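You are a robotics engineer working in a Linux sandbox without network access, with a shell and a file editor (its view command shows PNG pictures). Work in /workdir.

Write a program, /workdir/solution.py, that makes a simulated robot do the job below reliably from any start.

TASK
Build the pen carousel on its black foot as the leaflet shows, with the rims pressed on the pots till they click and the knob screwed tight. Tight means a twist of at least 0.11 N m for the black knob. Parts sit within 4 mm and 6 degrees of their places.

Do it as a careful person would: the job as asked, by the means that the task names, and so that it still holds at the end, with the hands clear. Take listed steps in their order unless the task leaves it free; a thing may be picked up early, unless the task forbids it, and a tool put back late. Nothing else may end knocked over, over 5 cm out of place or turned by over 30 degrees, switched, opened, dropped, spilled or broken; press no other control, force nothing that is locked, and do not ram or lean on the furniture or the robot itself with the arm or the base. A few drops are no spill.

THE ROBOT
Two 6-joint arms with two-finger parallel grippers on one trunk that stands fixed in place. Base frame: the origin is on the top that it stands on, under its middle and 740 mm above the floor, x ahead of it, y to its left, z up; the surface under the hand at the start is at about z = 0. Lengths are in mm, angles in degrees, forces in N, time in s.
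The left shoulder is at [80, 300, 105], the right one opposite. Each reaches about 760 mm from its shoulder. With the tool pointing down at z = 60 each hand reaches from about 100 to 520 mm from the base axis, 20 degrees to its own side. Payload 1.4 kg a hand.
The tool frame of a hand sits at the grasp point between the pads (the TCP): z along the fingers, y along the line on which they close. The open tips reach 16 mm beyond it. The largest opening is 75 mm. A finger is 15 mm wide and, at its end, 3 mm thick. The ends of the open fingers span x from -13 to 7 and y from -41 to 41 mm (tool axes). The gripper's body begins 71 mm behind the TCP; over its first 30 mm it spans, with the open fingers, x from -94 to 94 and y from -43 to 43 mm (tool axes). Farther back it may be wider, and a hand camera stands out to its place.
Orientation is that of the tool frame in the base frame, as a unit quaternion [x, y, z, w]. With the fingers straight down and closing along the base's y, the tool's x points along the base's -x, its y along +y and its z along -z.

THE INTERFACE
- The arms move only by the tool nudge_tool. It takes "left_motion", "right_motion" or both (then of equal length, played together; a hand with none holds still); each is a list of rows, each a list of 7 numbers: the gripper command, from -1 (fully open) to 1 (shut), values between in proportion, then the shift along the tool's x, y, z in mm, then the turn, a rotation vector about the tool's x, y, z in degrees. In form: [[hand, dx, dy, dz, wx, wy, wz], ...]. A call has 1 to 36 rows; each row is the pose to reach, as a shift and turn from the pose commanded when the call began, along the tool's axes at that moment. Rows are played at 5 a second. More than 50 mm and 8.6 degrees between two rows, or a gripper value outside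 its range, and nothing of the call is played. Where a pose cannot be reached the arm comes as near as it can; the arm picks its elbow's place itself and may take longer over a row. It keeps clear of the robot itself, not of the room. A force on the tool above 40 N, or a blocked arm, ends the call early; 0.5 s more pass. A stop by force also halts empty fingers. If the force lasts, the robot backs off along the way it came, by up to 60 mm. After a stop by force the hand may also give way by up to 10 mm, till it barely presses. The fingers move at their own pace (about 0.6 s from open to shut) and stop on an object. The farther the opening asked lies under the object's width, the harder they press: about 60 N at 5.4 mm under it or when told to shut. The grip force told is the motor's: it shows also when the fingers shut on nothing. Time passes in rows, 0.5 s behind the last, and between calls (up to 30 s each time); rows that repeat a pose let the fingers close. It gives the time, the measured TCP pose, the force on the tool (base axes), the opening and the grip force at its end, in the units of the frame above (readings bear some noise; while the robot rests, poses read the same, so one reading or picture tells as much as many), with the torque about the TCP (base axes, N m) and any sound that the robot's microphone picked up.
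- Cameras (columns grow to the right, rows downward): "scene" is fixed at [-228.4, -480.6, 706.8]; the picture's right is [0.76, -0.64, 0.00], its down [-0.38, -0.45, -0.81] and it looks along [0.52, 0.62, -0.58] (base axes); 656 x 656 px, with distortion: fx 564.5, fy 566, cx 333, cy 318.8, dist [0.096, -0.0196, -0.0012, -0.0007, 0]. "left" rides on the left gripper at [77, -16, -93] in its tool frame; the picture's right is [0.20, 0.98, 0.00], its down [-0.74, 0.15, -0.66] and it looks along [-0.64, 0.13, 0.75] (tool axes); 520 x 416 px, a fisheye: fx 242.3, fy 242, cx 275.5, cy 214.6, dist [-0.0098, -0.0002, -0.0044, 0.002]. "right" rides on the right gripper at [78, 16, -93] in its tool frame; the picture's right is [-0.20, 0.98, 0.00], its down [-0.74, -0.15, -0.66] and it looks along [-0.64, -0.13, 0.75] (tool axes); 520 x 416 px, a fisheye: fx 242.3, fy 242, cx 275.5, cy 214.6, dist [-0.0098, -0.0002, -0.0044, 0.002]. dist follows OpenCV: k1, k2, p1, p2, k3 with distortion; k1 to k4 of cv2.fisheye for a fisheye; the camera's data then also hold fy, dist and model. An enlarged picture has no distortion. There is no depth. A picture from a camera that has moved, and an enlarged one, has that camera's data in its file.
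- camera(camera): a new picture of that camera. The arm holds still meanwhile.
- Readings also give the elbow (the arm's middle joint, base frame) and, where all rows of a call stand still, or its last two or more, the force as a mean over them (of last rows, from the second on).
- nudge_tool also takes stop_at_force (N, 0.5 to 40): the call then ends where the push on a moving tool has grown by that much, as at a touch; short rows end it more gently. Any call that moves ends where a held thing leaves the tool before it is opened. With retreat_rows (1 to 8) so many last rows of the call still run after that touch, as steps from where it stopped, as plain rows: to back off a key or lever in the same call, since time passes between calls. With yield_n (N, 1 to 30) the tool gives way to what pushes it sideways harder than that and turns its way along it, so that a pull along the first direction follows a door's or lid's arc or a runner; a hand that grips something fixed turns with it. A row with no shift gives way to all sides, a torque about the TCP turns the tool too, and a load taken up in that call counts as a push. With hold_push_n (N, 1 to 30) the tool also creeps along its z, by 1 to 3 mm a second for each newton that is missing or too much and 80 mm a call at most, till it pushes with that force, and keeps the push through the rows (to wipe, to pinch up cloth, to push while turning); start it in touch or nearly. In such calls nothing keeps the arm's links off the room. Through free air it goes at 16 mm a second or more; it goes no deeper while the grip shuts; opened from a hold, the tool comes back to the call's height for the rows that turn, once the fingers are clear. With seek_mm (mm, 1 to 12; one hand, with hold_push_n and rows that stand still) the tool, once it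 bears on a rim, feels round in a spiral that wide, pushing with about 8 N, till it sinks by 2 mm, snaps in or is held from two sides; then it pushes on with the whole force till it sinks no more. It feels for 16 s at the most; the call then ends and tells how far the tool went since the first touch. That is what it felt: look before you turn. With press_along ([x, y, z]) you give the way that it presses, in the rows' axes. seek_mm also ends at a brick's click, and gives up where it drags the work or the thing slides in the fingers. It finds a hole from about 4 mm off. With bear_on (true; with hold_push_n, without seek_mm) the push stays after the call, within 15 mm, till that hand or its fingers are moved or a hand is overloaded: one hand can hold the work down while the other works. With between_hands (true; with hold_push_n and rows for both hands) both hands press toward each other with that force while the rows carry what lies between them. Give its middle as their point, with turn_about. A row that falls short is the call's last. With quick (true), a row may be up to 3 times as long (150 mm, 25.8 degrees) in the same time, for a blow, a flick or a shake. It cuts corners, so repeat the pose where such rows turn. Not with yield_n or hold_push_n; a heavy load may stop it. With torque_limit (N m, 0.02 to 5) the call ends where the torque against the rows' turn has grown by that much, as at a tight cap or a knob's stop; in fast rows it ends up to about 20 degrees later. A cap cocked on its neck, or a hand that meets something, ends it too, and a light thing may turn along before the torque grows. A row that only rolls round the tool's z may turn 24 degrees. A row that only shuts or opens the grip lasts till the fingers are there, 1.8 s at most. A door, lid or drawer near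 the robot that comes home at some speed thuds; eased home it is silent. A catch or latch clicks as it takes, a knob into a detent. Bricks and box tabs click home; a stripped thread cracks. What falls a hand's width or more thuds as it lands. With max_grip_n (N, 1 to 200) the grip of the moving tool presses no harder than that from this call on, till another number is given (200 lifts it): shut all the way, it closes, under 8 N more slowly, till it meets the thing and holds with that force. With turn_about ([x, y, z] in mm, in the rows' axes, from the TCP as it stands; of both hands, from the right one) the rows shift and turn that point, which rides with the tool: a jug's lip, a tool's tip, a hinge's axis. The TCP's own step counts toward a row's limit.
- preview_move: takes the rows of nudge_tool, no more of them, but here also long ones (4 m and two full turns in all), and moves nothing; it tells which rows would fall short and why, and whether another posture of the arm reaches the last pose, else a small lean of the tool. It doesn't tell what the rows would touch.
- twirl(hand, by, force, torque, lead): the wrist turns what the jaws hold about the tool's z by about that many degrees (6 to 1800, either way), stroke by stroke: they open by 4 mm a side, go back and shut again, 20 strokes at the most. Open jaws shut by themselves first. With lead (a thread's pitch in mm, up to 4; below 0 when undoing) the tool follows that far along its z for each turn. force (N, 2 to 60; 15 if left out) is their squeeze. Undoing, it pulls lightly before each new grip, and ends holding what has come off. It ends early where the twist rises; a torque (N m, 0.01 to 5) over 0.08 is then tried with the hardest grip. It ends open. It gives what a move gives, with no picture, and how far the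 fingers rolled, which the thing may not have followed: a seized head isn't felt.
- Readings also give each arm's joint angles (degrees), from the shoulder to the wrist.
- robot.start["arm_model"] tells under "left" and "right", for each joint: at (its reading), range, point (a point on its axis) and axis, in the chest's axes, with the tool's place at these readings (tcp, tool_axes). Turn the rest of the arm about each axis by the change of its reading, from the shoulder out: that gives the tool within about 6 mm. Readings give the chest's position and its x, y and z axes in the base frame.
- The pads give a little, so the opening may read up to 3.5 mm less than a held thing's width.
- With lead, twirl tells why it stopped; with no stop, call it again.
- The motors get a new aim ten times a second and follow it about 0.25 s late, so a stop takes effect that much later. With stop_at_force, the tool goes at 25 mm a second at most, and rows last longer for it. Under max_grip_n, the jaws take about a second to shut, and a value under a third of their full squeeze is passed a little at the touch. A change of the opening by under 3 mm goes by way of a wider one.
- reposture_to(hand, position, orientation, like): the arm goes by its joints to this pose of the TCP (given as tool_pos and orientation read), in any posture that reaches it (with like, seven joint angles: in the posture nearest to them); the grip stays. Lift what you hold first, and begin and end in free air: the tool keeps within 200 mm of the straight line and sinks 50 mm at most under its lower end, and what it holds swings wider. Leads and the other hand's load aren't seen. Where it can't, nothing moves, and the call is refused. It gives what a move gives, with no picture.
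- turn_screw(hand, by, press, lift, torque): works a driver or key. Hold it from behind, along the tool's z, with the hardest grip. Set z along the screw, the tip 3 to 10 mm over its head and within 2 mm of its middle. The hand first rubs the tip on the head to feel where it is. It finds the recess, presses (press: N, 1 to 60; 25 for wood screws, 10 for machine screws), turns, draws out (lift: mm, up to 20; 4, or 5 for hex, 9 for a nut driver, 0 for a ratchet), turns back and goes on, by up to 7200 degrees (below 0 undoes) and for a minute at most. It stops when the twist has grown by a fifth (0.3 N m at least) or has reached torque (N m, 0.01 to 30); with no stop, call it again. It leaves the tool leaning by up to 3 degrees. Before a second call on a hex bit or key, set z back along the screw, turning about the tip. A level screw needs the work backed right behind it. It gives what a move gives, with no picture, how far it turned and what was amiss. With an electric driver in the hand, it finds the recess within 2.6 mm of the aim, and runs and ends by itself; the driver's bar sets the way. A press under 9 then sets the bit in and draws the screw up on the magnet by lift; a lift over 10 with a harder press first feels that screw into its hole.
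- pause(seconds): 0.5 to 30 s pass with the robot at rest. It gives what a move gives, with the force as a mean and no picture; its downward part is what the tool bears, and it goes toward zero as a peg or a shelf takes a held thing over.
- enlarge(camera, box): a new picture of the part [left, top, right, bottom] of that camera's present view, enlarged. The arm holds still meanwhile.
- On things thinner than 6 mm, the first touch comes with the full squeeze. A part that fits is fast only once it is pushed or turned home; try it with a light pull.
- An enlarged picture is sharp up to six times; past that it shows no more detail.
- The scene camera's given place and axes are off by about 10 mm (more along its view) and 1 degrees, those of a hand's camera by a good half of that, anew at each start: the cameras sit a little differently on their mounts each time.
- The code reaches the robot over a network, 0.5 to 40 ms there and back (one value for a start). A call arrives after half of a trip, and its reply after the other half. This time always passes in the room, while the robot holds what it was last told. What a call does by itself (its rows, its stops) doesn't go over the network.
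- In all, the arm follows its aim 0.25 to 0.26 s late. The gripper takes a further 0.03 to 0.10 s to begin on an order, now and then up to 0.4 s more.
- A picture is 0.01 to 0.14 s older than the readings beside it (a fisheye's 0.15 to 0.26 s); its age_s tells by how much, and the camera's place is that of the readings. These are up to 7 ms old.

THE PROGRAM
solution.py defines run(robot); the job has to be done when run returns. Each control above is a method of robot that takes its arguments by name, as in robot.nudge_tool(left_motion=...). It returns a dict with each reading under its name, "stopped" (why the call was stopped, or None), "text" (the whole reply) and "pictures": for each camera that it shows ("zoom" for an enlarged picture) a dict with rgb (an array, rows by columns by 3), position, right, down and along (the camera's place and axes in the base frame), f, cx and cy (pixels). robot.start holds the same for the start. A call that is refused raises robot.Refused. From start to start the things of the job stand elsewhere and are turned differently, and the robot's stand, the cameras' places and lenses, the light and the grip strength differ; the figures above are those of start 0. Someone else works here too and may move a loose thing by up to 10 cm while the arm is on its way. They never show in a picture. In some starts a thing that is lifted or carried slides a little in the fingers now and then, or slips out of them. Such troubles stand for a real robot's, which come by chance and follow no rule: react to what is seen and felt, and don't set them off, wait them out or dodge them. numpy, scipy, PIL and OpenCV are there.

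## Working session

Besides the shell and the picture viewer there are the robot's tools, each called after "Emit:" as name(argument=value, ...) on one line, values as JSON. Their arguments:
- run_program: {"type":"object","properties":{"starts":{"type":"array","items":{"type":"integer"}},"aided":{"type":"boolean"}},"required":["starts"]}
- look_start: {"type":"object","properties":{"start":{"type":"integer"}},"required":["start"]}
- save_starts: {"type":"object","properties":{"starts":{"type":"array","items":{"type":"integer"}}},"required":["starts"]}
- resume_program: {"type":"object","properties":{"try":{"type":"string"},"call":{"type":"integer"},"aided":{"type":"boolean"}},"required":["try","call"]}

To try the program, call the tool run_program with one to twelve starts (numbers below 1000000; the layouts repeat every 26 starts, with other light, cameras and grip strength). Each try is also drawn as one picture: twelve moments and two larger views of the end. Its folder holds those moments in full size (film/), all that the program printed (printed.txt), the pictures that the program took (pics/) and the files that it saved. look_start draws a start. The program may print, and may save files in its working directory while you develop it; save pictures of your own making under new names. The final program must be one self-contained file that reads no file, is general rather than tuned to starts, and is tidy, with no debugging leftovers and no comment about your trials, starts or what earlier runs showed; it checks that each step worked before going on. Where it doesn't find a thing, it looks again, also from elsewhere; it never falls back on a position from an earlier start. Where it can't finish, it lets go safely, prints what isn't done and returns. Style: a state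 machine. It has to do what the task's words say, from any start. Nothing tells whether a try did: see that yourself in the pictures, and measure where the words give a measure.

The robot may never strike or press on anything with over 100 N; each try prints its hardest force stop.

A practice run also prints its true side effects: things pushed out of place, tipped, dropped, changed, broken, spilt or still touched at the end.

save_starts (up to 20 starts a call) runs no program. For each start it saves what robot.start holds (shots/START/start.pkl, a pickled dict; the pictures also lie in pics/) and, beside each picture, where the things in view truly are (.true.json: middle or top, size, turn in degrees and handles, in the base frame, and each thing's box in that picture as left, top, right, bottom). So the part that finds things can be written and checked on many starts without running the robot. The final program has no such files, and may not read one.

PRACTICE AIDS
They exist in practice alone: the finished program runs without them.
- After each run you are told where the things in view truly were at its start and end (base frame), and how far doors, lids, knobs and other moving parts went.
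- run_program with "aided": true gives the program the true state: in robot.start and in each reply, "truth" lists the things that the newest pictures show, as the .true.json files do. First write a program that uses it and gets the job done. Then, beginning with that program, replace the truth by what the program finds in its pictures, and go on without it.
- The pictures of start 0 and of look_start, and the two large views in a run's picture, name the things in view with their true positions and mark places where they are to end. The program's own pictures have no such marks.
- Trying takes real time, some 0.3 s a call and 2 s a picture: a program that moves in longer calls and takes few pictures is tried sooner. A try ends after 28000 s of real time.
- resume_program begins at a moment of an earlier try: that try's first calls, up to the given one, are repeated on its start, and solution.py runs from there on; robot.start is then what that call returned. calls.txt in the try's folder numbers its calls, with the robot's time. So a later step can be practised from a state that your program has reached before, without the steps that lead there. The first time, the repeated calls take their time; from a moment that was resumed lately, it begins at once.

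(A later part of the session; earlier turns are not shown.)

```bash
cd /workdir && cat src/70_planner.py
```

```text
# ---------------------------------------------------------------------------------------------
# Finding a free way
# ---------------------------------------------------------------------------------------------

HOVER = 14.0
AWKWARD = 3.0
SKEW = 15.0
HOME = np.array([0.0, 175, 245, 0, 35, 0])


def pose_stance(arm, pose):
    """A hand's pose as a stance: the pads' bearing, distance and height from the arm, swivel, tilt and roll."""
    pad = transform(pose, PAD)
    azimuth, tilt, roll = Rotation.from_matrix(pose[:3, :3] @ rot_x(180)).as_euler("ZYX", degrees=True)
    bearing = heading(pad - arm.base)
    return np.array([bearing, norm((pad - arm.base)[:2]), pad[2], wrap(azimuth - bearing - 180), tilt, roll])


def stance_pose(arm, stance):
    bearing, distance, height, swivel, tilt, roll = stance
    rotation = hand_rotation(bearing + 180 + swivel, tilt, roll)
    return make_pose(arm.base * [1, 1, 0] + rot_z(bearing) @ [distance, 0, height] - rotation @ PAD, rotation)


def stance_gap(a, b):
    """About how far the hand's farthest corner travels between stances."""
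    change = abs(a - b)
    around = change[..., 0] * RAD * np.maximum((a[..., 1] + b[..., 1]) / 2, 150)
    return np.hypot(around, norm(change[..., 1:3], axis=-1)) + 1.5 * norm(change[..., 3:], axis=-1)


def stance_line(arm, a, b, step=10):
    return [stance_pose(arm, stance) for stance in np.linspace(a, b, int(stance_gap(a, b) / step) + 2)[1:]]


def pick_pose(kind, pose, azimuth, tilt, height=0.0):
    """The hand's pose at a height over its grip on a part, which it takes by the nearer end.

    A part far out, or close to an arm's plate, is come at on a slant and taken with the edge of the pads.
    """
    back = rot_z(azimuth)[:, 0]
    end = np.clip(-5 * pose[:3, 2] @ hand_rotation(azimuth, tilt)[:, 2], -1, 1)
    pad = transform(pose, kind.middle + end * (kind.grip_height * UP - kind.middle))
    pad[2] = max(pad[2], 11)
    way = UP + 0.3 * back * (int(tilt > 42) - int(tilt < 0))
    edge = min(max(tilt - 50, 0), 3) * (1.3 * UP + 0.8 * back) + [4 * (plate_gaps(pad) < 15), 0, 0]
    return hand_pose(pad + edge + height * way, azimuth, tilt)


class Planner:
    """Keeps one arm, and what it carries, clear of everything else; `alone` has the other arm at its home."""

    CLUTTER = 22

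    def __init__(self, world, arm, opening, layout, ignore=(), load=None, alone=False):
        self.arm, self.opening = arm, opening
        self.hand = hand_balls(opening, arm.side)
        self.body = slice(2 * len(FINGER_BALLS), len(self.hand))
        if load:
            skin = transform(inverse(arm.pose) @ load.pose, load.kind.skin)
            self.hand = np.vstack([self.hand, np.c_[skin, np.full(len(skin), 1 + load.kind.radius / 25)]])
        self.columns = np.array([(0, 0, 28, 2000), (0, 0, 52, 80)] + [(*a.base[:2], 48, 130) for a in world.arms]
                                + [column for thing, pose in layout.items() if thing not in ignore
                                   for column in thing.kind.columns(pose)])
        other = world.other(arm)
        self.other = other.bulk(other.home if alone else other.pose)
        self.fence, self.sides = world.fence, world.sides

    def _gaps(self, balls, columns):
        beside = norm(balls[:, None, :2] - columns[:, :2], axis=2) - columns[:, 2]
        above = balls[:, 2:3] - columns[:, 3]
        to_columns = np.hypot(np.maximum(beside, 0), np.maximum(above, 0)).min(1)
        return np.minimum(to_columns, ball_gaps(balls[:, :3], self.other)) - balls[:, 3]

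    def hides(self, points, eye):
        """Which points the parts and the robot's fixed bodies hide from the eye."""
        ray, start = eye - points, points[:, None, :2] - self.columns[:, :2]
        nearest = -(start * ray[:, None, :2]).sum(2) / ((ray[:, :2] ** 2).sum(1, keepdims=True) + 1e-9)
        share = np.clip(nearest, 0, (self.columns[:, 3] - points[:, 2:]) / ray[:, 2:])
        return ((norm(start + share[..., None] * ray[:, None, :2], axis=2) < self.columns[:, 2]) & (share >= 0)).any(1)

    def check(self, pose, margin=2.0):
        """The smallest gap round the arm at a pose (below 0 if it can't be there), and how awkward the pose is."""
        joints = self.arm.solve(pose, margin)
        if joints is None:
            return -99.0, 0.0
        hand, links = np.c_[transform(pose, self.hand[:, :3]), self.hand[:, 3]], self.arm.links(joints)
        gaps = self._gaps(hand, self.columns)
        gaps[self.body] -= 2
        floor = floor_gap(pose, self.arm.side)
        _, y, _, radius = np.vstack([hand, links]).T
        wall = (np.minimum(y - self.sides[0], self.sides[1] - y) - radius).min()
        gap = min(gaps.min(), self._gaps(links[4:], self.columns).min() - 5, 2 * floor, wall,
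                  own_gap(joints, self.arm.side, self.opening))
        outside = ((hand[:, :2] @ self.fence[:, :2].T + self.fence[:, 2]).max(1) + hand[:, 3]).max()
        cramp = np.minimum(joints - JOINT_LOW, JOINT_HIGH - joints).min()
        return gap, float(2 * ramp(floor, self.CLUTTER + 13, self.CLUTTER - 2) + 6 * ramp(outside, 35, 125)
                          + 2 * ramp(cramp, 10, 2) ** 2 + 6 * ramp(joints[2], STRETCHED + 10, JOINT_LOW[2]) ** 2)

    def cost(self, poses):
        """The cost of the worst of these poses."""
        worst = 0.0
        for pose in poses:
            gap, awkward = self.check(pose)
            if gap < 1.5:
                return math.inf
            worst = max(worst, awkward + 5 * float(ramp(gap, 18, 0)) ** 2)
        return worst

    def grip_cost(self, kind, pose, azimuth, tilt):
        """The cost of coming down to a part on the table. A hand that leans back soon runs out of reach above it."""
        *way, above = (pick_pose(kind, pose, azimuth, tilt, height) for height in (0, 32, 16, 100))
        return self.cost(way) + 5 * (tilt < 0 and self.arm.solve(above) is None)

    def _line(self, a, b):
        """Poses from one stance to another: straight if the joints allow that, else by turning each joint evenly."""
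        poses = stance_line(self.arm, a, b)
        if all(self.arm.solve(pose, 1) is not None for pose in poses):
            return poses
        start, end = (self.arm.solve(stance_pose(self.arm, stance), -90) for stance in (a, b))
        way = np.linspace(start, end, len(poses) + 1 + int(abs(end - start).max() / 6))[1:]
        return [self.arm.pose_at(joints) for joints in np.clip(way, JOINT_LOW + 1.5, JOINT_HIGH - 1.5)]

    def _line_cost(self, poses, least):
        cost = 0.0
        for pose in poses[3::4] + [pose for index, pose in enumerate(poses) if index % 4 != 3]:
            gap, awkward = self.check(pose, 1)
            if gap < least:
                return math.inf
            cost += 0.3 * awkward + 4 * float(ramp(gap, 35, 5)) ** 2
        return cost / len(poses)

    def way(self, goal):
        """Poses that lead from where the hand is to a goal, or None."""
        ends = [pose_stance(self.arm, pose) for pose in (self.arm.pose, goal)]
        gaps = self.check(self.arm.pose, -90)[0], self.check(goal, 1)[0]
        if gaps[1] < 0:
            return None
        least = max(min(12, gaps[0] - 1, gaps[1] - 1), -5)
        nodes = [end + [0, -back, rise, 0, lean_back, 0] for end in ends for rise in (30, 70, 120, 180)
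                 for back, lean_back in ((0, 0), (0, 15), (50, 0))]
        bearings = np.linspace(ends[0][0], ends[1][0], 3)
        nodes += [end * [1, 1, 1, ease, 1, 1] + [0, 0, rise, 0, lean_to * (25 - end[4]), 0] for end in ends
                  for rise in (30, 100) for ease, lean_to in ((0.5, 0), (1, 1), (0.5, 0.5))]
        nodes += [np.array([bearing, distance, height, 0, tilt, 0]) for bearing in bearings
                  for distance in (200, 300, 420) for height, tilt in ((150, 25), (230, 35), (300, 50))]
        nodes = np.array(ends + [node for node in nodes if self.check(stance_pose(self.arm, node))[0] > least])
        costs = stance_gap(nodes[:, None], nodes) + 25
        checked = set()
        while True:
            _, before = dijkstra(costs, indices=1, return_predecessors=True)
            if before[0] < 0:
                return None
            route = [0]
            while route[-1] != 1:
                route.append(before[route[-1]])
            legs = list(zip(route, route[1:]))
            fresh = [leg for leg in legs if frozenset(leg) not in checked]
            if not fresh:
                return [self._line(nodes[a], nodes[b]) for a, b in legs]
            a, b = fresh[0]
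            checked.add(frozenset((a, b)))
            costs[a, b] = costs[b, a] = costs[a, b] * (1 + self._line_cost(self._line(nodes[a], nodes[b]), least))


@dataclass
class Step:
    """Where a part goes: to `seat`, in the axes of the part of an earlier step or (None) of the table.

    It begins to engage `depth` above its seat.
    """

    kind: Kind
    after: object
    seat: np.ndarray
    depth: float
    thing: Thing | None = None
    done: bool = False

    @property
    def support(self):
        return self.after and self.after.thing

    def target(self, layout):
        return transform(layout[self.support], self.seat) if self.after else self.seat


@dataclass
class Grasp:
    """How a part is moved: the hand's tilt and its azimuth at both ends.

    It is let go `slide` over its seat; the hand can turn the knob by `sweep` to either side.
    A fallen part is turned on the way, as the hand comes to its `new_tilt`.
    """

    cost: float
    thing: Thing = None
    arm: Arm = None
    tilt: float = 0.0
    pick_azimuth: float = 0.0
    place_azimuth: float = 0.0
    slide: float = 0.0
    sweep: float = 0.0
    pick_cost: float = math.inf
    step: Step = None
    new_tilt: float | None = None


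class GraspPlanner:
    """Chooses the arm and the hand's angles for moving a part, with the parts laid out as given."""

    TILTS = (-25, -12, 0, 10, 15, 20, 25, 30, 35, 40, 45, 48, 51, 53, 55, 57, 62)
    TUMBLES = [(tilt, tilt - math.copysign(turn, tilt)) for turn in (90, 80) for tilt in (-42, -33, -25, -15, 38, 47, 54)]
    SHIFTS = [(tilt, tilt) for tilt in (0, 15, -15, 30, -30, 45)]
    SWIVELS = sorted(range(-120, 121, 15), key=abs)

    def __init__(self, world, layout):
        self.world, self.layout = world, layout

    def _azimuths(self, arm, position):
        bearing = 15 * round(heading(position - arm.base) / 15)
        return [(bearing + 180 + swivel, (swivel / 90) ** 2) for swivel in self.SWIVELS]

    def picks(self, thing, arm, tilt, limit, ignore=(), azimuths=None):
        """Yields (cost, azimuth) for the ways to pick a part up that cost less than `limit`."""
        kind, pose = thing.kind, self.layout[thing]
        planner = Planner(self.world, arm, kind.opening, self.layout, (thing, *ignore), alone=True)
        failed = [grasp for grasp in self.world.failed_grasps if grasp.thing is thing and grasp.arm is arm]
        for azimuth, cost in self._azimuths(arm, pose[:3, 3]) if azimuths is None else azimuths:
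            cost += sum(2 * ramp(abs(wrap(azimuth - grasp.pick_azimuth)) + 2 * abs(tilt - grasp.tilt), 60, 0)
                        for grasp in failed)
            if cost < limit:
                cost += planner.grip_cost(kind, pose, azimuth, tilt)
                if cost < limit:
                    yield cost, azimuth

    def places(self, thing, step, arm, tilt, limit):
        """Yields (cost, azimuth, slide, sweep). The first parts slide the last way down, as the post meets the palm."""
        kind, position = thing.kind, step.target(self.layout)
        ignore = (thing, *(self.world.all(DISH) if kind is COLLAR and step.support else ()),
                  *([step.support] if kind is RIM else ()))
        planner = Planner(self.world, arm, kind.opening, self.layout, ignore, alone=True)

        def over_seat(azimuth, height):
            return shifted(pick_pose(kind, make_pose(position), azimuth, tilt), height * UP)

        def cost_at(azimuths, heights):
            return planner.cost(over_seat(azimuth, height) for azimuth in azimuths for height in heights)

        for azimuth, cost in self._azimuths(arm, position):
            if cost >= limit:
                return
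            slide = sweep = 0
            if kind in (RING, TURNTABLE) and step.support:
                slide = next((height for height in range(0, 100, 4)
                              if planner.check(over_seat(azimuth, height))[0] > 4), 100)
            cost += slide / 40 + cost_at([azimuth], np.linspace(step.depth + HOVER + 6, slide + 12 * (slide > 0), 4))
            if kind is KNOB and step.support and cost < limit:
                extra, sweep = min((cost_at(azimuth + np.linspace(-half - 3, half + 3, 7), (0, step.depth)) + 240 / half - 4, half)
                                   for half in (60, 50, 40, 25))
                cost += extra
            if cost < limit:
                yield cost, azimuth, slide, sweep

    def best(self, thing, step, enough=0.0):
        """The cheapest way to bring a part to a step's seat; the search ends early at one that is cheap enough."""
        best = Grasp(math.inf)
        ideal = 10 if thing.kind is RIM else 28
        tilts = [tilt for tilt in self.TILTS if tilt >= 0 or not step.support]
        for tilt, arm in itertools.product(sorted(tilts, key=lambda tilt: abs(tilt - ideal)), self.world.arms):
            base = ((tilt - ideal) / 25) ** 2 + norm(step.target(self.layout) - arm.base) / 1500
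            picks = sorted(self.picks(thing, arm, tilt, best.cost - base))
            places = list(self.places(thing, step, arm, tilt, best.cost - base - picks[0][0])) if picks else []
            for (pick, start), (place, end, slide, sweep) in itertools.product(picks, places):
                cost = base + pick + place + (thing.kind is TURNTABLE) * abs(wrap(end - start, 120)) / 5
                if cost < best.cost:
                    best = Grasp(cost, thing, arm, tilt, start, end, slide, sweep, pick, step)
            if best.pick_cost < enough:
                break
        return best

    def choose(self, step, things, enough):
        """The grasp for a step. Of like parts, those near the foot go first, as they get harder to reach."""
        grasps = []
        for thing in sorted(things, key=lambda thing: norm(self.layout[thing][:3, 3] - self.world.foot.position)):
            grasps.append(self.best(thing, step, enough))
            if grasps[-1].pick_cost < AWKWARD:
                return grasps[-1]
            grasps[-1].thing = thing
        return min(grasps, key=lambda grasp: grasp.cost, default=Grasp(math.inf))

    def free_spots(self, thing):
        """Spots on the table with room for a part, the roomiest and handiest first."""
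        foot = self.world.foot.position
        spots = np.array([foot * [1, 1, 0] + (x, y, 0) for x in range(-300, 301, 25) for y in range(-300, 301, 25)])
        columns = np.array([(0, 0, 60, 0), (*foot[:2], TURNTABLE.radius + 10, 0)]
                           + [(*arm.base[:2], 110, 0) for arm in self.world.arms]
                           + [(*lost.last_seen[:2, 3], 70, 0) for lost in self.world.things
                              if not lost.known and lost.last_seen is not None]
                           + [column for other, pose in self.layout.items() if other is not thing
                              for column in other.kind.columns(pose)])
        room = (cdist(spots[:, :2], columns[:, :2]) - columns[:, 2]).min(1) - thing.kind.radius
        inside = -(spots[:, :2] @ self.world.ground[:, :2].T + self.world.ground[:, 2]).max(1) - thing.kind.radius
        arm = min(self.world.arms, key=lambda arm: norm(arm.base - foot))
        costs = abs(norm((spots - arm.base)[:, :2], axis=1) - 350) / 100 - np.minimum(room, 60) / 20 - np.minimum(inside, 30) / 30
        chosen = []
        for index in np.argsort(costs):
            if room[index] > 18 and inside[index] > 0 and all(norm(spots[index] - spot) > 40 for spot in chosen):
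                chosen.append(spots[index])
        return chosen[:16]

    def set_aside(self, thing, worth):
        """The best way to move a part to a free spot, with `worth(pose)` as the further cost of having it there."""
        best, least = None, math.inf
        for spot in self.free_spots(thing):
            later = worth(make_pose(spot))
            if later < least:
                grasp = self.best(thing, Step(thing.kind, None, spot, 0), enough=1)
                if later + grasp.cost < least:
                    best, least = grasp, later + grasp.cost
                    if least - grasp.pick_cost < 2:
                        break
        return best

    def _with(self, thing, pose):
        return GraspPlanner(self.world, {**self.layout, thing: pose})

    def _tumble_picks(self, thing, tilts):
        """The cheapest grasp on a fallen part for each arm and each pair of tilts, so that it turns the right way."""
        pose, grasps = self.layout[thing], []
        for arm, (tilt, new_tilt) in itertools.product(self.world.arms, tilts):
            ends = (0, 180) if thing.kind in TUBES or tilt == new_tilt else (0,) if tilt > 0 else (180,)
            along = [(heading(pose[:3, 2]) + end + skew, abs(skew) / 10) for end in ends for skew in (0, -SKEW, SKEW)]
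            for cost, azimuth in sorted(self.picks(thing, arm, tilt, math.inf, (), along if lies(pose) else None))[:1]:
                grasps.append(Grasp(cost + (90 - abs(new_tilt - tilt)) / 10, thing, arm, tilt, azimuth, new_tilt=new_tilt))
        return sorted(grasps, key=lambda grasp: grasp.cost)

    def tumble(self, thing):
        """The best way to bring a fallen part a quarter turn nearer to upright, or to lay it where that can be done."""
        kind, best, spots = thing.kind, Grasp(math.inf), self.free_spots(thing)
        for grasp in self._tumble_picks(thing, self.TUMBLES + self.SHIFTS):
            if best.cost < math.inf and (grasp.cost > best.cost or grasp.tilt == grasp.new_tilt):
                continue
            held = hand_rotation(grasp.pick_azimuth, grasp.tilt).T @ self.layout[thing][:3, :3]
            planner = Planner(self.world, grasp.arm, kind.opening, self.layout, (thing,), alone=True)
            places = []
            for spot in spots:
                for azimuth, cost in self._azimuths(grasp.arm, spot):
                    pose = kind.at_rest(spot, hand_rotation(azimuth, grasp.new_tilt) @ held)
                    cost += planner.grip_cost(kind, pose, azimuth, grasp.new_tilt)
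                    places.append((grasp.cost + cost, azimuth, spot, pose))
            for cost, azimuth, spot, pose in sorted(places, key=lambda place: place[0])[:40]:
                if cost < best.cost and lean(pose) > 45:
                    further = self._with(thing, pose)._tumble_picks(thing, self.TUMBLES)
                    cost += further[0].cost + 5 if further else math.inf
                if cost < best.cost:
                    best = replace(grasp, cost=cost, place_azimuth=azimuth, step=Step(kind, None, spot, 0))
        return best

    def make_room(self, things):
        """A way to set aside the nearest neighbour of parts that no hand can get at, or None."""
        def gap(place):
            return min(norm((place - thing.middle)[:2]) for thing in things)

        neighbours = [other for other in self.world.standing() if other not in things and other.kind is not TURNTABLE]
        for other in sorted(neighbours, key=lambda other: gap(other.position) - other.kind.height):
            if gap(other.position) < 150:
                grasp = self.set_aside(other, lambda pose: 0 if gap(pose[:3, 3]) > 160 else math.inf)
                if grasp:
                    return grasp
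        return None

    def can_pick(self, thing, ignore=()):
        return any(next(self.picks(thing, arm, tilt, math.inf, ignore), None)
                   for tilt, arm in itertools.product(self.TILTS, self.world.arms))


def forecast(world, steps):
    """Plays the open steps through in thought. Yields each with its grasp and the layout at its turn."""
    layout = world.layout()
    loose = world.standing()
    for step in steps:
        things = [thing for thing in loose if thing.kind is step.kind]
        if step.done or not things or step.support is None:
            continue
        grasp = GraspPlanner(world, layout).choose(step, things, enough=1)
        step.thing = grasp.thing
        yield step, grasp, layout
        loose.remove(step.thing)
        layout = {**layout, step.thing: make_pose(step.target(layout), layout[step.thing][:3, :3])}


def next_grasp(world, steps, may_clear):
    """The next move: the leaflet's next step, or first setting aside a part that would be hard to get at."""
    now = GraspPlanner(world, world.layout())
    current = next(step for step in steps if not step.done)
    for thing, pose in now.layout.items():
        grasp = now.tumble(thing) if lean(pose) > 45 else Grasp(math.inf)
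        if grasp.cost < math.inf:
            return grasp
    for step, grasp, layout in forecast(world, steps) if may_clear else ():
        thing = step.thing
        reach = norm((thing.position - world.foot.position)[:2]) - thing.kind.radius
        crowds = current.kind is TURNTABLE and step is not current and thing.kind.height > 20 and reach < TURNTABLE.radius + 7
        trace("forecast", thing.kind.name, round(grasp.pick_cost, 1), crowds) if crowds or grasp.pick_cost > 1 else 0
        if not crowds and grasp.pick_cost < AWKWARD:
            continue
        if now.can_pick(thing):
            movers = [thing]
        else:
            movers = [other for other in world.standing() if other.kind not in (TURNTABLE, current.kind)
                      and other is not thing and norm(other.position - thing.position) < 220 and now.can_pick(thing, [other])]
        for mover in movers:
            def worth(pose):
                cost = GraspPlanner(world, {**layout, mover: pose}).best(thing, step, enough=0.5).pick_cost
                return cost if cost < AWKWARD else math.inf if mover is thing else 3

            aside = now.set_aside(mover, worth)
            if aside and (crowds or aside.pick_cost < grasp.pick_cost + 0.2 or aside.cost < grasp.cost - AWKWARD):
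                return aside
    grasp = now.choose(current, [thing for thing in world.standing() if thing.kind is current.kind], enough=0)
    wanted = [thing for thing in now.layout if thing.kind is current.kind and not thing.built_in]
    return now.make_room(wanted) or grasp if grasp.cost == math.inf else grasp
```

```bash
cd /workdir && cat src/80_scout.py src/90_builder.py | head -c 29000
```

```text
# ---------------------------------------------------------------------------------------------
# Finding the parts
# ---------------------------------------------------------------------------------------------

class Scout:
    """Looks for the parts whose places aren't known, and has each find confirmed from a second side."""

    TILE = 150.0

    def __init__(self, world):
        self.world = world
        spots = np.array([(x, y, 0) for x in np.arange(0, 800, SPOT_STEP) for y in np.arange(-700, 701, SPOT_STEP)])
        self.spots = spots[cdist(spots, [arm.base for arm in world.arms]).min(1) < 740]
        self.mistakes, self.sought = [], set()

    def missing(self):
        return [thing for thing in self.world.things if not thing.known]

    def middle(self):
        known = self.world.known()
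        return np.mean([thing.position for thing in known], 0) if known else np.array([350.0, 0, 0])

    def _occupied(self, kind, middle, but=None):
        """Whether another part is there. A part that has fallen may lie on the wide, flat ones."""
        fallen = any(thing.last_seen is not None for thing in self.world.all(kind))
        return any(norm(thing.middle - middle) < (0.5 if fallen else 0.8) * (thing.kind.radius + kind.radius)
                   for thing in self.world.known()
                   if thing is not but and not (fallen and thing.kind in (FOOT, TURNTABLE)))

    def _suspicion(self, kind, pose):
        """What a find loses in quality for not being upright, and for being like earlier ones that were wrong."""
        return 0.05 * (lean(pose) > 45) + 0.15 * sum(
            kind is other and norm((pose - wrong)[:3, 3]) < 20 and pose[:3, 2] @ wrong[:3, 2] > 0.7
            for other, wrong in self.mistakes)

    def dismiss(self, thing):
        trace("dropped", thing.kind.name, thing.middle)
        self.mistakes.append((thing.kind, thing.pose))
        thing.forget()

    def scan(self, view, spots):
        """Takes the best candidates in a picture for the missing parts, first for those that were lost."""
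        wanted = sorted(self.missing(), key=lambda thing: thing.last_seen is None)
        eye = view.camera.frame().pose
        found = [(quality - self._suspicion(kind, eye @ pose), kind, pose)
                 for kind, thing in {thing.kind: thing for thing in reversed(wanted)}.items()
                 for quality, pose in self.world.candidates(view, thing, spots)]
        for quality, kind, pose in sorted(found, key=lambda item: -item[0]):
            thing = next((thing for thing in wanted if thing.kind is kind and not thing.known), None)
            middle = transform(view.camera.frame().pose @ pose, kind.middle)
            if thing and quality > 0.45 and not self._occupied(kind, middle):
                trace("found", kind.name, middle, round(lean(view.camera.frame().pose @ pose)), int(100 * quality))
                if not self.world.adopt(thing, view, pose):
                    thing.forget()

    def scan_tiles(self, camera, spots):
        """Goes over the spots in enlarged pictures, in their order. Gives those that are hidden."""
        spots = spots[camera.lens.shows(transform(inverse(camera.frame().pose), spots))]
        hidden = self.world.screen(camera)(spots + 15 * UP)
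        spots, skipped = spots[~hidden], spots[hidden]
        while len(spots) and self.missing():
            near = spots[norm(spots - spots[0], axis=1) < 1.5 * self.TILE]
            inside = norm(spots - (near.mean(0) + spots[0]) / 2, axis=1) < self.TILE
            corners = (spots[inside, None] + box_corners((-40, 40), (-40, 40), (0, 60))).reshape(-1, 3)
            self.scan(camera.close_up(corners), self.spots[cdist(self.spots, spots[inside]).min(1) < 1.1 * SPOT_STEP])
            spots = spots[~inside]
        return skipped

    def confirm(self):
        """Drops the finds that close-ups don't bear out."""
        for thing in [thing for thing in self.world.known() if not thing.confirmed]:
            self.world.turned_over(thing)
            looks, results = self.world.close_looks(thing), []
            while not thing.confirmed and len(results) < len(self.world.cameras):
                results.append(next(looks, None))
            refuted = not thing.confirmed and results.count(False) >= max(results.count(True), 1)
            if refuted or self._occupied(thing.kind, thing.middle, but=thing):
                self.dismiss(thing)
        self.world.draw_fence()

    def around(self, middles, radius):
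        gaps = cdist(self.spots[:, :2], np.array(middles)[:, :2]).min(1)
        return self.spots[np.argsort(gaps)][:np.sum(gaps < radius)]

    def look_from(self, arm, turn, distance, height, swivel, tilt):
        """Looks with a hand's camera from a stance toward the parts, or one farther out if that isn't free."""
        world = self.world
        planner = Planner(world, arm, arm.opening, world.layout())
        bearing = heading(self.middle() - arm.base) + turn * arm.side
        for farther in (0, 40, 80, 120):
            pose = stance_pose(arm, [bearing, distance + farther, height, swivel * arm.side, tilt, 0])
            if planner.check(pose)[0] > 15 and planner.way(pose):
                arm.travel(pose)
                self.look_round(arm)
                return

    def look_round(self, arm):
        for camera in (arm.camera, self.world.scene):
            if camera.arm or self.missing():
                view = camera.wide()
                self.world.track_all(view)
                self.scan(view, self.around([self.middle()], 450))

    def lookouts(self, points):
        """Yields (arm, pose, which of these points on the table its camera would show) for free poses all round."""
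        world = self.world
        low = 140 if world.foot.known else 200
        for arm in world.arms:
            planner = Planner(world, arm, arm.opening, world.layout(), alone=True)
            for bearing, distance, (height, tilt), swivel in itertools.product(
                    range(-75, 76, 25), (160, 250, 360, 480), ((low, 0), (235, 30)), (-50, 0, 50)):
                pose = stance_pose(arm, [bearing, distance, height, swivel, tilt, 0])
                gap, awkward = planner.check(pose)
                if gap > 15 and awkward < 3:
                    camera, back = pose @ arm.camera.on_mount().pose, inverse(pose)
                    eye = camera[:3, 3]
                    shown = arm.camera.lens.shows(transform(inverse(camera), points), 25) & (norm(points - eye, axis=1) < 420)
                    shown &= ~gripper_hides(transform(back, points), transform(back, eye), arm.opening, 5)
                    yield arm, pose, shown & ~planner.hides(points, eye)

    def tour(self, hints):
        """Yields an arm and a pose for each further look, so as to see most of the likely places not seen yet."""
        world = self.world
        points = (self.spots[:, None] + box_corners((-12, 12), (-12, 12), (10,))).reshape(-1, 3)
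        gaps = cdist(points, hints or [thing.position for thing in world.known()] or [self.middle()]).min(1)
        points, chances = points[gaps < 300], np.exp(-gaps[gaps < 300] / 70)
        chances[~world.screen(world.scene)(points)] *= 0.15
        lookouts = list(self.lookouts(points))
        while lookouts:
            lookouts.sort(key=lambda lookout: chances @ lookout[2])
            arm, pose, shown = lookouts.pop()
            world.other(arm).go_home()
            if Planner(world, arm, arm.opening, world.layout()).way(pose):
                chances[shown] *= 0.15
                yield arm, pose

    def survey(self):
        """Finds the parts in the scene camera, then lets each hand look at them, which calibrates it."""
        world = self.world
        self.scan(world.scene.wide(), self.spots)
        self.scan_tiles(world.scene, self.around([self.middle()], 330 if len(world.known()) > 3 else 900))
        for arm in world.arms:
            self.look_from(arm, 8, 175, 245, 0, 35)
            self.look_from(arm, -12, 200, 215, 20, 22)
            arm.go_home()
            self.look_round(arm)
        self.confirm()

    def search(self, needed):
        """Looks for missing parts: where they were last, then all round, then from other places.

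        Parts that were sought in vain before get only a glance, till one of their kind is needed.
        """
        world = self.world
        if not needed and self.sought.issuperset(self.missing()):
            self.scan(world.scene.wide(), self.around([self.middle()], 450))
            self.confirm()
            return
        hints = [thing.last_seen[:3, 3] for thing in self.missing() if thing.last_seen is not None]
        hidden = {}
        for spots in ([self.around(hints, 140)] if hints else []) + [self.around([self.middle()], 380)]:
            for camera in world.cameras:
                if self.missing():
                    hidden[camera] = self.scan_tiles(camera, spots)
                    self.confirm()
        for arm, pose in itertools.islice(self.tour(hints), 10 * bool(self.missing())):
            arm.travel(pose)
            self.look_round(arm)
            hidden[world.scene] = self.scan_tiles(world.scene, hidden[world.scene])
            self.confirm()
            if not self.missing():
                break
        self.sought = set(self.missing())
        if self.sought:
            self.mistakes = []


# ---------------------------------------------------------------------------------------------
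# The job
# ---------------------------------------------------------------------------------------------

TIGHT = 0.11
THREAD = 6 * 360
State = enum.Enum("State", "START CALIBRATE SURVEY PLAN APPROACH GRIP CARRY LINE_UP INSERT PRESS TURN REGRIP "
                           "TIGHTEN RELEASE CHECK RECOVER FINISH END")


def leaflet(foot):
    """The steps of the leaflet."""
    base = Step(FOOT, None, np.zeros(3), 0, foot, done=True)
    steps, height = [], FOOT_TOP
    for kind in (RING, TURNTABLE, SLEEVE, DISH, COLLAR):
        steps.append(Step(kind, base, height * UP, POST_TOP - height))
        height += DISH_FLOOR if kind is DISH else kind.height
    pots = [Step(POT, steps[1], place + DISC_TOP * UP, SOCKET_TOP - DISC_TOP) for place in SOCKETS]
    rims = [Step(RIM, pot, (POT.height - RIM_DEPTH) * UP, RIM_DEPTH) for pot in pots]
    return steps[:2] + pots + rims + steps[2:] + [Step(KNOB, base, KNOB_SEAT * UP, POST_TOP - KNOB_SEAT)]


class Builder:
    """The state machine. Each state is a method that gives the next state; a Setback leads to RECOVER."""

    def __init__(self, robot):
        self.robot = robot
        self.world = World(robot)
        self.scout = Scout(self.world)
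        self.steps = leaflet(self.world.foot)
        self.grasp = self.arm = self.thing = self.step = None
        self.setbacks = self.retries = self.set_aside = self.screwed = 0
        self.surveyed = self.snug = False
        self.origin = None

    def run(self, state=State.START):
        while state is not State.END:
            trace("STATE", state.name, self)
            try:
                state = getattr(self, state.name.lower())()
            except (Setback, self.robot.Refused) as setback:
                print(f"Setback: {setback}")
                self.setbacks += 1
                state = State.END if state is State.FINISH else State.RECOVER if self.setbacks < 16 else State.FINISH

    # Helpers

    def gives_up(self):
        return self.setbacks >= 10 or self.set_aside >= 20

    def lacking(self, step):
        """The kind of part that has to be found before a step can be taken, if any."""
        if not self.world.foot.known:
            return FOOT
        return None if any(thing.known and not thing.built_in for thing in self.world.all(step.kind)) else step.kind

    def over_part(self, height):
        """The hand's pose for gripping the part, raised by a height."""
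        pose, azimuth = self.thing.pose, self.grasp.pick_azimuth
        if lies(pose):
            skew = wrap(heading(pose[:3, 2]) - azimuth, 180)
            azimuth += skew - np.clip(skew, -SKEW, SKEW)
        return pick_pose(self.thing.kind, pose, azimuth, self.grasp.tilt, height)

    def over_seat(self, height, turn=0.0):
        """The hand's pose that holds the part at a height over its seat, and the part's bottom in tool axes."""
        held, kind = inverse(self.arm.pose) @ self.thing.pose, self.thing.kind
        if self.grasp.new_tilt is None:
            (x, y, z), bottom = held[:3, 2:].T
            rotation = hand_rotation(self.grasp.place_azimuth + turn, math.asin(-x) / RAD, math.atan2(-y, -z) / RAD)
        else:
            rotation = hand_rotation(self.grasp.place_azimuth, self.grasp.new_tilt)
            middle = transform(held, kind.middle)
            bottom = middle + rotation[2] * ((transform(held, kind.skin) - middle) @ rotation[2]).min()
        return make_pose(self.seat() + height * UP - rotation @ bottom, rotation), bottom

    def seat(self):
        return self.step.target(self.world.layout())

    def off_seat(self):
        return self.thing.position - self.seat()

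    def turned(self):
        return wrap(heading(self.arm.pose[:3, 0]) - self.grasp.place_azimuth)

    def look_closely(self, slid=0.0):
        """Measures the part in a close-up of the hand's camera, allowing for more sliding if it isn't found."""
        view = self.arm.camera.close_up(self.thing.corners(), 15)
        for amount in (slid, 2.5) if slid else (0,):
            if amount:
                self.thing.may_have_slid(amount)
            if self.world.track(view, self.thing):
                return True
        return False

    def lower(self, height, speed):
        """Lowers the part to a height over its seat, easing it on where it catches."""
        arm = self.arm
        pose, bottom = self.over_seat(height)
        for attempt in range(4):
            if attempt > 1:
                arm.wiggle()
            played = arm.straight(pose, speed, free=False)
            arm.check_grip()
            miss = arm.miss(pose, bottom)
            trace("down", attempt, height, miss, arm.force)
            if not played or miss[2] > (-4 if attempt else -2.5) or norm(miss[:2]) > 4:
                break
        if not played or norm(miss) > 5.5:
            raise Setback(f"the {self.thing.kind.name} meets something on its way down")

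    def has_gone_in(self, height):
        """Whether the part is seen at a height over its seat. A second camera is asked before it says no."""
        world, thing = self.world, self.thing
        for camera in (self.arm.camera, world.scene, world.other(self.arm).camera):
            if camera is self.arm.camera:
                self.look_closely(slid=0.7)
                world.track_all(camera.wide(), but=thing)
            elif world.exposure(camera, thing) > 0.3:
                thing.may_have_slid()
                world.track(camera.close_up(thing.corners(), 15), thing)
            off = self.off_seat() - height * UP
            trace("off", off, lean(thing.pose))
            trace("truth", world, [thing])
            if norm(off[:2]) < 4 and off[2] < 5 and lean(thing.pose) < 10:
                return True
        return False

    def take_hold(self, squeeze):
        arm, thing, kind = self.arm, self.thing, self.thing.kind
        arm.shut(squeeze)
        if not arm.grips(kind):
            thing.lose()
            raise Setback(f"the fingers have missed the {kind.name}")
        held, thing.way_up_evidence = inverse(arm.pose) @ thing.pose, 0.0
        axis = held[:3, 2]
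        gripped = held[:3, 3] + axis * ((PAD - held[:3, 3]) @ axis)
        squared = Rotation.from_rotvec(np.cross(axis, unit(axis * [1, 0, 1]))).as_matrix()
        thing.put(make_pose(gripped * [1, 0, 1], squared) @ shifted(held, -gripped), [0.5, 0.5, 0.5, 1, 1, 0], arm)

    def look_at_load(self, slid):
        """Measures how the part sits in the fingers, and where its support is, with all the cameras that can."""
        world, thing, support = self.world, self.thing, self.step.support
        self.arm.check_grip()
        found = [self.look_closely(slid)]
        results = [world.track_all(self.arm.camera.wide(), but=thing)]
        for camera in (world.scene, world.other(self.arm).camera) if support or not any(found) else ():
            if world.exposure(camera, thing) > 0.3:
                results.append(world.track_all(camera.close_up(np.vstack([thing.corners(), (support or thing).corners()]))))
                found.append(results[-1][thing])
        trace("truth", world, [thing, support or thing])
        if not any(found):
            raise Setback(f"the {thing.kind.name} isn't seen in the fingers")
        if support:
            self.check_foot(results)

    def may_have_swung(self, distance, angle):
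        """Allows for the foot having slid and the turntable having turned."""
        self.world.foot.loosen([distance, distance, 0, 0, 0, 0])
        if self.world.turntable.built_in:
            self.world.turntable.loosen([0.1, 0.1, 0, 0.2, 0.2, angle])

    def check_foot(self, results, may_be_hidden=False):
        """Finds the foot again if none of these pictures has shown any part of the carousel in its place."""
        world = self.world
        built = [thing for thing in world.things if thing.built_in]
        answers = [result[thing] for result in results for thing in built]
        for thing in built:
            if True not in answers:
                answers.append(world.inspect(thing))
        if True in answers or (may_be_hidden and False not in answers):
            return
        self.may_have_swung(35, 15)
        view = world.scene.close_up(world.foot.position + box_corners((-160, 160), (-160, 160), (0, POST_TOP)))
        if any(world.track(view, thing) for thing in (world.turntable, world.foot) if thing.built_in):
            world.track_all(view)
        raise Setback("the foot is no longer where it was")

    def check_loose_parts(self, *views):
        """Forgets the loose parts that are no longer where they were."""
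        results = [self.world.track_all(view) for view in views]
        for thing in results[0]:
            answers = [result[thing] for result in results]
            if not thing.built_in and False in answers and True not in answers and self.world.inspect(thing) is False:
                thing.lose()
                raise Setback(f"the {thing.kind.name} is no longer where it was")
        self.check_foot(results, may_be_hidden=True)

    # States

    def start(self):
        for arm in self.world.arms:
            arm.synchronise()
            arm.asked_opening = FULL_OPENING
            start = pose_stance(arm, arm.pose)
            raised = start + [0, -30, max(0, 160 - start[2]), 0, 10, 0]
            stances = [start, raised, np.r_[raised[:2], HOME[2:]], HOME]
            poses = [pose for a, b in zip(stances, stances[1:]) for pose in stance_line(arm, a, b)]
            arm.glide([pose for pose in poses if arm.solve(pose) is not None], 38)
        return State.CALIBRATE

    def calibrate(self):
        """Has each hand's camera find its fingers, if need be against another background."""
        for arm in self.world.arms:
            turns = iter([(-12, 0), (0, 15), (-12, -10)])
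            while not self.world.find_fingers(arm):
                bearing, tilt = next(turns, (None, None))
                if bearing is None:
                    print(f"The {arm.name} camera doesn't find its fingers.")
                    return State.FINISH
                arm.straight(stance_pose(arm, HOME + [bearing * arm.side, 40, 0, 0, tilt, 0]), 38)
        return State.SURVEY

    def survey(self):
        self.scout.survey()
        self.surveyed = True
        return State.PLAN

    def plan(self):
        world, self.arm = self.world, None
        current = next((step for step in self.steps if not step.done), None)
        if current is None or self.gives_up():
            return State.FINISH
        if self.scout.missing():
            self.scout.search(needed=self.lacking(current))
        if self.lacking(current):
            raise Setback(f"the {self.lacking(current).name} isn't found")
        world.foot.built_in = True
        self.grasp = grasp = next_grasp(world, self.steps, may_clear=self.set_aside < 10)
        if grasp.cost == math.inf:
            for thing in world.all(current.kind):
                if thing.known and not thing.built_in:
                    self.scout.dismiss(thing)
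            raise Setback(f"no hand can bring the {current.kind.name} to its place")
        self.arm, self.thing, self.step, self.retries = grasp.arm, grasp.thing, grasp.step, 0
        trace("PLAN", grasp.thing.kind.name, grasp.thing.position[:2], "->", self.seat(), grasp.arm.name, grasp.tilt, grasp.pick_azimuth, grasp.place_azimuth, grasp.slide, grasp.new_tilt, round(grasp.pick_cost, 1), round(grasp.cost, 1))
        world.other(self.arm).go_home()
        return State.APPROACH

    def approach(self):
        world, arm, thing = self.world, self.arm, self.thing
        arm.asked_opening = min(thing.kind.opening, FULL_OPENING)
        planner = Planner(world, arm, arm.asked_opening, world.layout())
        lookouts = [stance_pose(arm, pose_stance(arm, self.over_part(0)) * [1, 1, 0, 1, 1, 1] + [0, -back, 125, 0, 0, 0])
                    for back in (0, 30, 60)]
        arm.travel(next((pose for pose in lookouts if planner.check(pose)[0] > 10), self.over_part(32)))
        self.check_loose_parts(arm.camera.wide(), world.scene.close_up(np.vstack([t.corners() for t in world.known()])))
        arm.travel(self.over_part(32))
        if not (world.track_all(arm.camera.wide())[thing] or world.inspect(thing)):
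            thing.lose()
            raise Setback(f"the {thing.kind.name} is no longer where it was")
        if world.turned_over(thing):
            raise Setback(f"the {thing.kind.name} is the other way up")
        arm.settle(self.over_part(32), within=2.5, height_within=4, tries=2)
        return State.GRIP

    def grip(self):
        world, arm, thing, kind = self.world, self.arm, self.thing, self.thing.kind
        arm.straight(self.over_part(0), 8, free=False)
        if not (self.look_closely() or world.inspect(thing)):
            thing.lose()
            raise Setback(f"the {kind.name} isn't between the fingers")
        if arm.settle(self.over_part(0), within=1.2, tries=3) > 3:
            raise Setback(f"the fingers don't get round the {kind.name}")
        trace("pad", transform(inverse(thing.pose) @ arm.pose, PAD))
        self.origin = thing.middle * [1, 1, 0]
        lifted = self.over_part(32)
        self.take_hold(kind.squeeze)
        arm.straight(lifted, 12, free=False)
        arm.check_grip()
        return State.CARRY

    def carry(self):
        self.look_closely(slid=1)
        trace("truth", self.world, [self.thing])
        self.arm.check_grip()
        self.arm.travel(self.over_seat(self.step.depth + HOVER)[0])
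        return State.LINE_UP

    def line_up(self):
        arm, height = self.arm, self.step.depth + 7
        within = 1.1 if self.thing.kind is POT else 0.7
        for attempt in range(4):
            self.look_at_load(0.3 if attempt else 1.0)
            miss = norm(arm.miss(*self.over_seat(height))[:2])
            if not self.step.support or (miss < within + 0.2 * (attempt + 1) and lean(self.thing.pose) < 2):
                return State.INSERT
            left = arm.settle(*self.over_seat(height), within, height_within=3)
            if attempt and miss < 2 and left < within + 0.2 * attempt:
                return State.INSERT
        raise Setback(f"the {self.thing.kind.name} doesn't come to rest over its place")

    def insert(self):
        thing, step = self.thing, self.step
        self.world.heard = ""
        last = {RIM: 2.0, KNOB: step.depth - 3}.get(thing.kind, self.grasp.slide + 1) if step.support else 1.0
        for height in [step.depth - 18] * int(step.depth - 18 > last + 8) + [last]:
            entering = height > step.depth - 30
            self.lower(height, 4 if entering else 7)
            if entering and step.support and not self.has_gone_in(height):
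                raise Setback(f"the {thing.kind.name} hasn't gone in")
        return {RIM: State.PRESS, KNOB: State.TURN}.get(thing.kind, State.RELEASE) if step.support else State.RELEASE

    def press(self):
        arm, joints = self.arm, self.arm.joints
        pose, bottom = self.over_seat(0)
        for force in (1.5, 3, 4.5, 6, 8, 10, 12):
            if "snap" in self.world.heard or norm(arm.miss(pose, bottom)) > 10:
                break
            arm.push(joints, -force * UP, bottom)
            trace("press", force, arm.miss(pose, bottom), arm.force)
        arm.relax()
        if "snap" not in self.world.heard:
            raise Setback("the rim hasn't clicked")
        return State.RELEASE

    def turn(self):
        """One stroke of running the knob down, with a light grip that cannot drag the foot about."""
        height = self.off_seat()[2] - (1.0 if self.screwed else 2.0)
        poses = [self.over_seat(height, turn)[0] for turn in np.linspace(self.turned(), -self.grasp.sweep, 25)]
        self.screwed += self.turned() + self.grasp.sweep
        ran_free = self.arm.glide(poses, 38, free=False, torque_limit=0.08)
        self.snug = (not ran_free and height < 1.5) or self.screwed > 1.15 * THREAD
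        trace("turned", self.screwed, ran_free, self.off_seat(), self.arm.torque)
        return State.REGRIP

    def regrip(self):
        world, arm, knob = self.world, self.arm, self.thing
        azimuths = self.grasp.place_azimuth + np.linspace(self.turned(), self.grasp.sweep, 25)
        knob.put(make_pose(self.step.seat + self.off_seat()[2] * UP), [0.4, 0.4, 1, 1, 1, 0], world.foot)
        arm.set_opening(KNOB.width + 12)
        if self.screwed > 1.8 * THREAD:
            raise Setback("the knob doesn't come tight")
        arm.glide([pick_pose(KNOB, knob.pose, azimuth, self.grasp.tilt) for azimuth in azimuths], 38)
        world.track_all(arm.camera.wide(), but=knob)
        arm.settle(pick_pose(KNOB, knob.pose, azimuths[-1], self.grasp.tilt), within=1.2, tries=2)
        self.take_hold(40 if self.snug else 6)
        self.look_closely(slid=0.3)
        trace("truth", world, [knob, world.foot])
        return State.TIGHTEN if self.snug else State.TURN

    def tighten(self):
        """Turns on in small steps, reading the twist from how far the soft wrist stays behind."""
        arm, start, axis = self.arm, self.arm.pose, self.thing.position
        self.screwed += 2 * self.grasp.sweep
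        twists = []
        for turn in np.arange(2, 2 * self.grasp.sweep, 2):
            pose = make_pose(axis, rot_z(-turn)) @ shifted(start, -axis)
            arm.glide([pose], 20, free=False)
            twists.append(-pose_twist(pose @ inverse(arm.pose))[5] * arm.TWIST_PER_DEGREE)
            trace("step", turn, round(twists[-1], 2), arm.torque, arm.force)
            if np.sum(np.greater(twists, 2.7 * TIGHT)) >= 2 or np.sum(np.greater(twists, 1.7 * TIGHT)) >= 12:
                arm.relax()
                self.look_closely(slid=0.3)
                if self.off_seat()[2] > 2.5:
                    raise Setback("the knob is stuck over its seat")
                return State.RELEASE
        self.snug = twists[-1] > TIGHT / 2 or self.screwed > 1.15 * THREAD
        return State.REGRIP

    def release(self):
        arm, thing, step = self.arm, self.thing, self.step
        pose = thing.pose
        arm.set_opening(thing.kind.width + 12)
        turns = thing.kind is TURNTABLE
        if step.support:
            yaw = heading((inverse(step.support.pose) @ pose)[:3, 0])
            thing.put(make_pose(step.seat, rot_z(yaw)), [0.5, 0.5, 1, 0.7, 0.7, 4 * turns], step.support)
        else:
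            thing.lay(transform(pose, thing.kind.middle), pose[:3, :3], 8 if lies(pose) else 3)
        top = max(step.depth + 12, thing.kind.height - thing.kind.grip_height + 24)
        arm.rise(max(self.seat()[2] + top - pose[2, 3], 28 + thing.kind.radius * lies(pose)), 16)
        return State.CHECK

    def check(self):
        world, thing, step = self.world, self.thing, self.step
        if step.support:
            self.may_have_swung(0.4, 2)
        if not (world.track_all(self.arm.camera.wide())[thing] or world.inspect(thing)):
            self.arm.go_home()
            if not (world.track_all(self.arm.camera.wide())[thing] or world.inspect(thing)):
                thing.lose()
                raise Setback(f"the {thing.kind.name} isn't in its place")
        trace("truth", world, [thing, world.foot])
        step.thing, step.done, thing.built_in = thing, True, step.support is not None
        self.set_aside += not thing.built_in
        self.setbacks *= not thing.built_in
        return State.PLAN

    def recover(self):
        """Tries again with what is in the fingers; after t
```

```bash
cd /workdir && cat src/80_scout.py src/90_builder.py | tail -c +29001
```

```text
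wo tries it is put back, to be gripped anew."""
        arm, thing = self.arm, self.thing
        if arm is None:
            return State.PLAN if self.surveyed else State.SURVEY
        over_seat = thing.known and norm(self.off_seat()[:2]) < 25
        if over_seat and thing.kind is KNOB and self.screwed and not thing.built_in and not self.gives_up():
            return State.REGRIP
        if thing.held and arm.grips(thing.kind) and self.retries < 5 and not self.screwed:
            self.retries += 1
            if over_seat:
                arm.rise(max(self.step.depth + HOVER - self.off_seat()[2], 5))
            if self.retries > 2 or self.gives_up():
                self.world.failed_grasps.append(self.grasp)
                self.step, self.grasp.place_azimuth = Step(thing.kind, None, self.origin, 0), self.grasp.pick_azimuth
                self.grasp.new_tilt = self.grasp.new_tilt and self.grasp.tilt
            return State.CARRY
        if thing.held:
            thing.lose()
        elif thing.known:
            self.world.failed_grasps.append(self.grasp)
        self.arm, self.screwed = None, 0
        arm.set_opening(max(arm.opening + 10, arm.asked_opening))
        arm.rise(max(125 - arm.pose[2, 3], 30))
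        return State.PLAN

    def finish(self):
        for arm in self.world.arms:
            try:
                arm.go_home()
            except Setback:
                arm.rise(60)
        if self.world.foot.built_in:
            self.may_have_swung(3, 10)
            for pot in self.world.all(POT):
                pot.loosen([1.5, 1.5, 0.5, 1, 1, 0])
            self.world.track_all(self.world.scene.close_up(self.world.foot.corners(), 40))
        for step in self.steps:
            if not step.done:
                print(f"Not done: the {step.kind.name} isn't fitted.")
            elif self.world.inspect(step.thing) is False:
                print(f"Not sure: the {step.kind.name} isn't seen in its place any more.")
        trace("truth", self.world)
        return State.END


def run(robot):
    Builder(robot).run()
```

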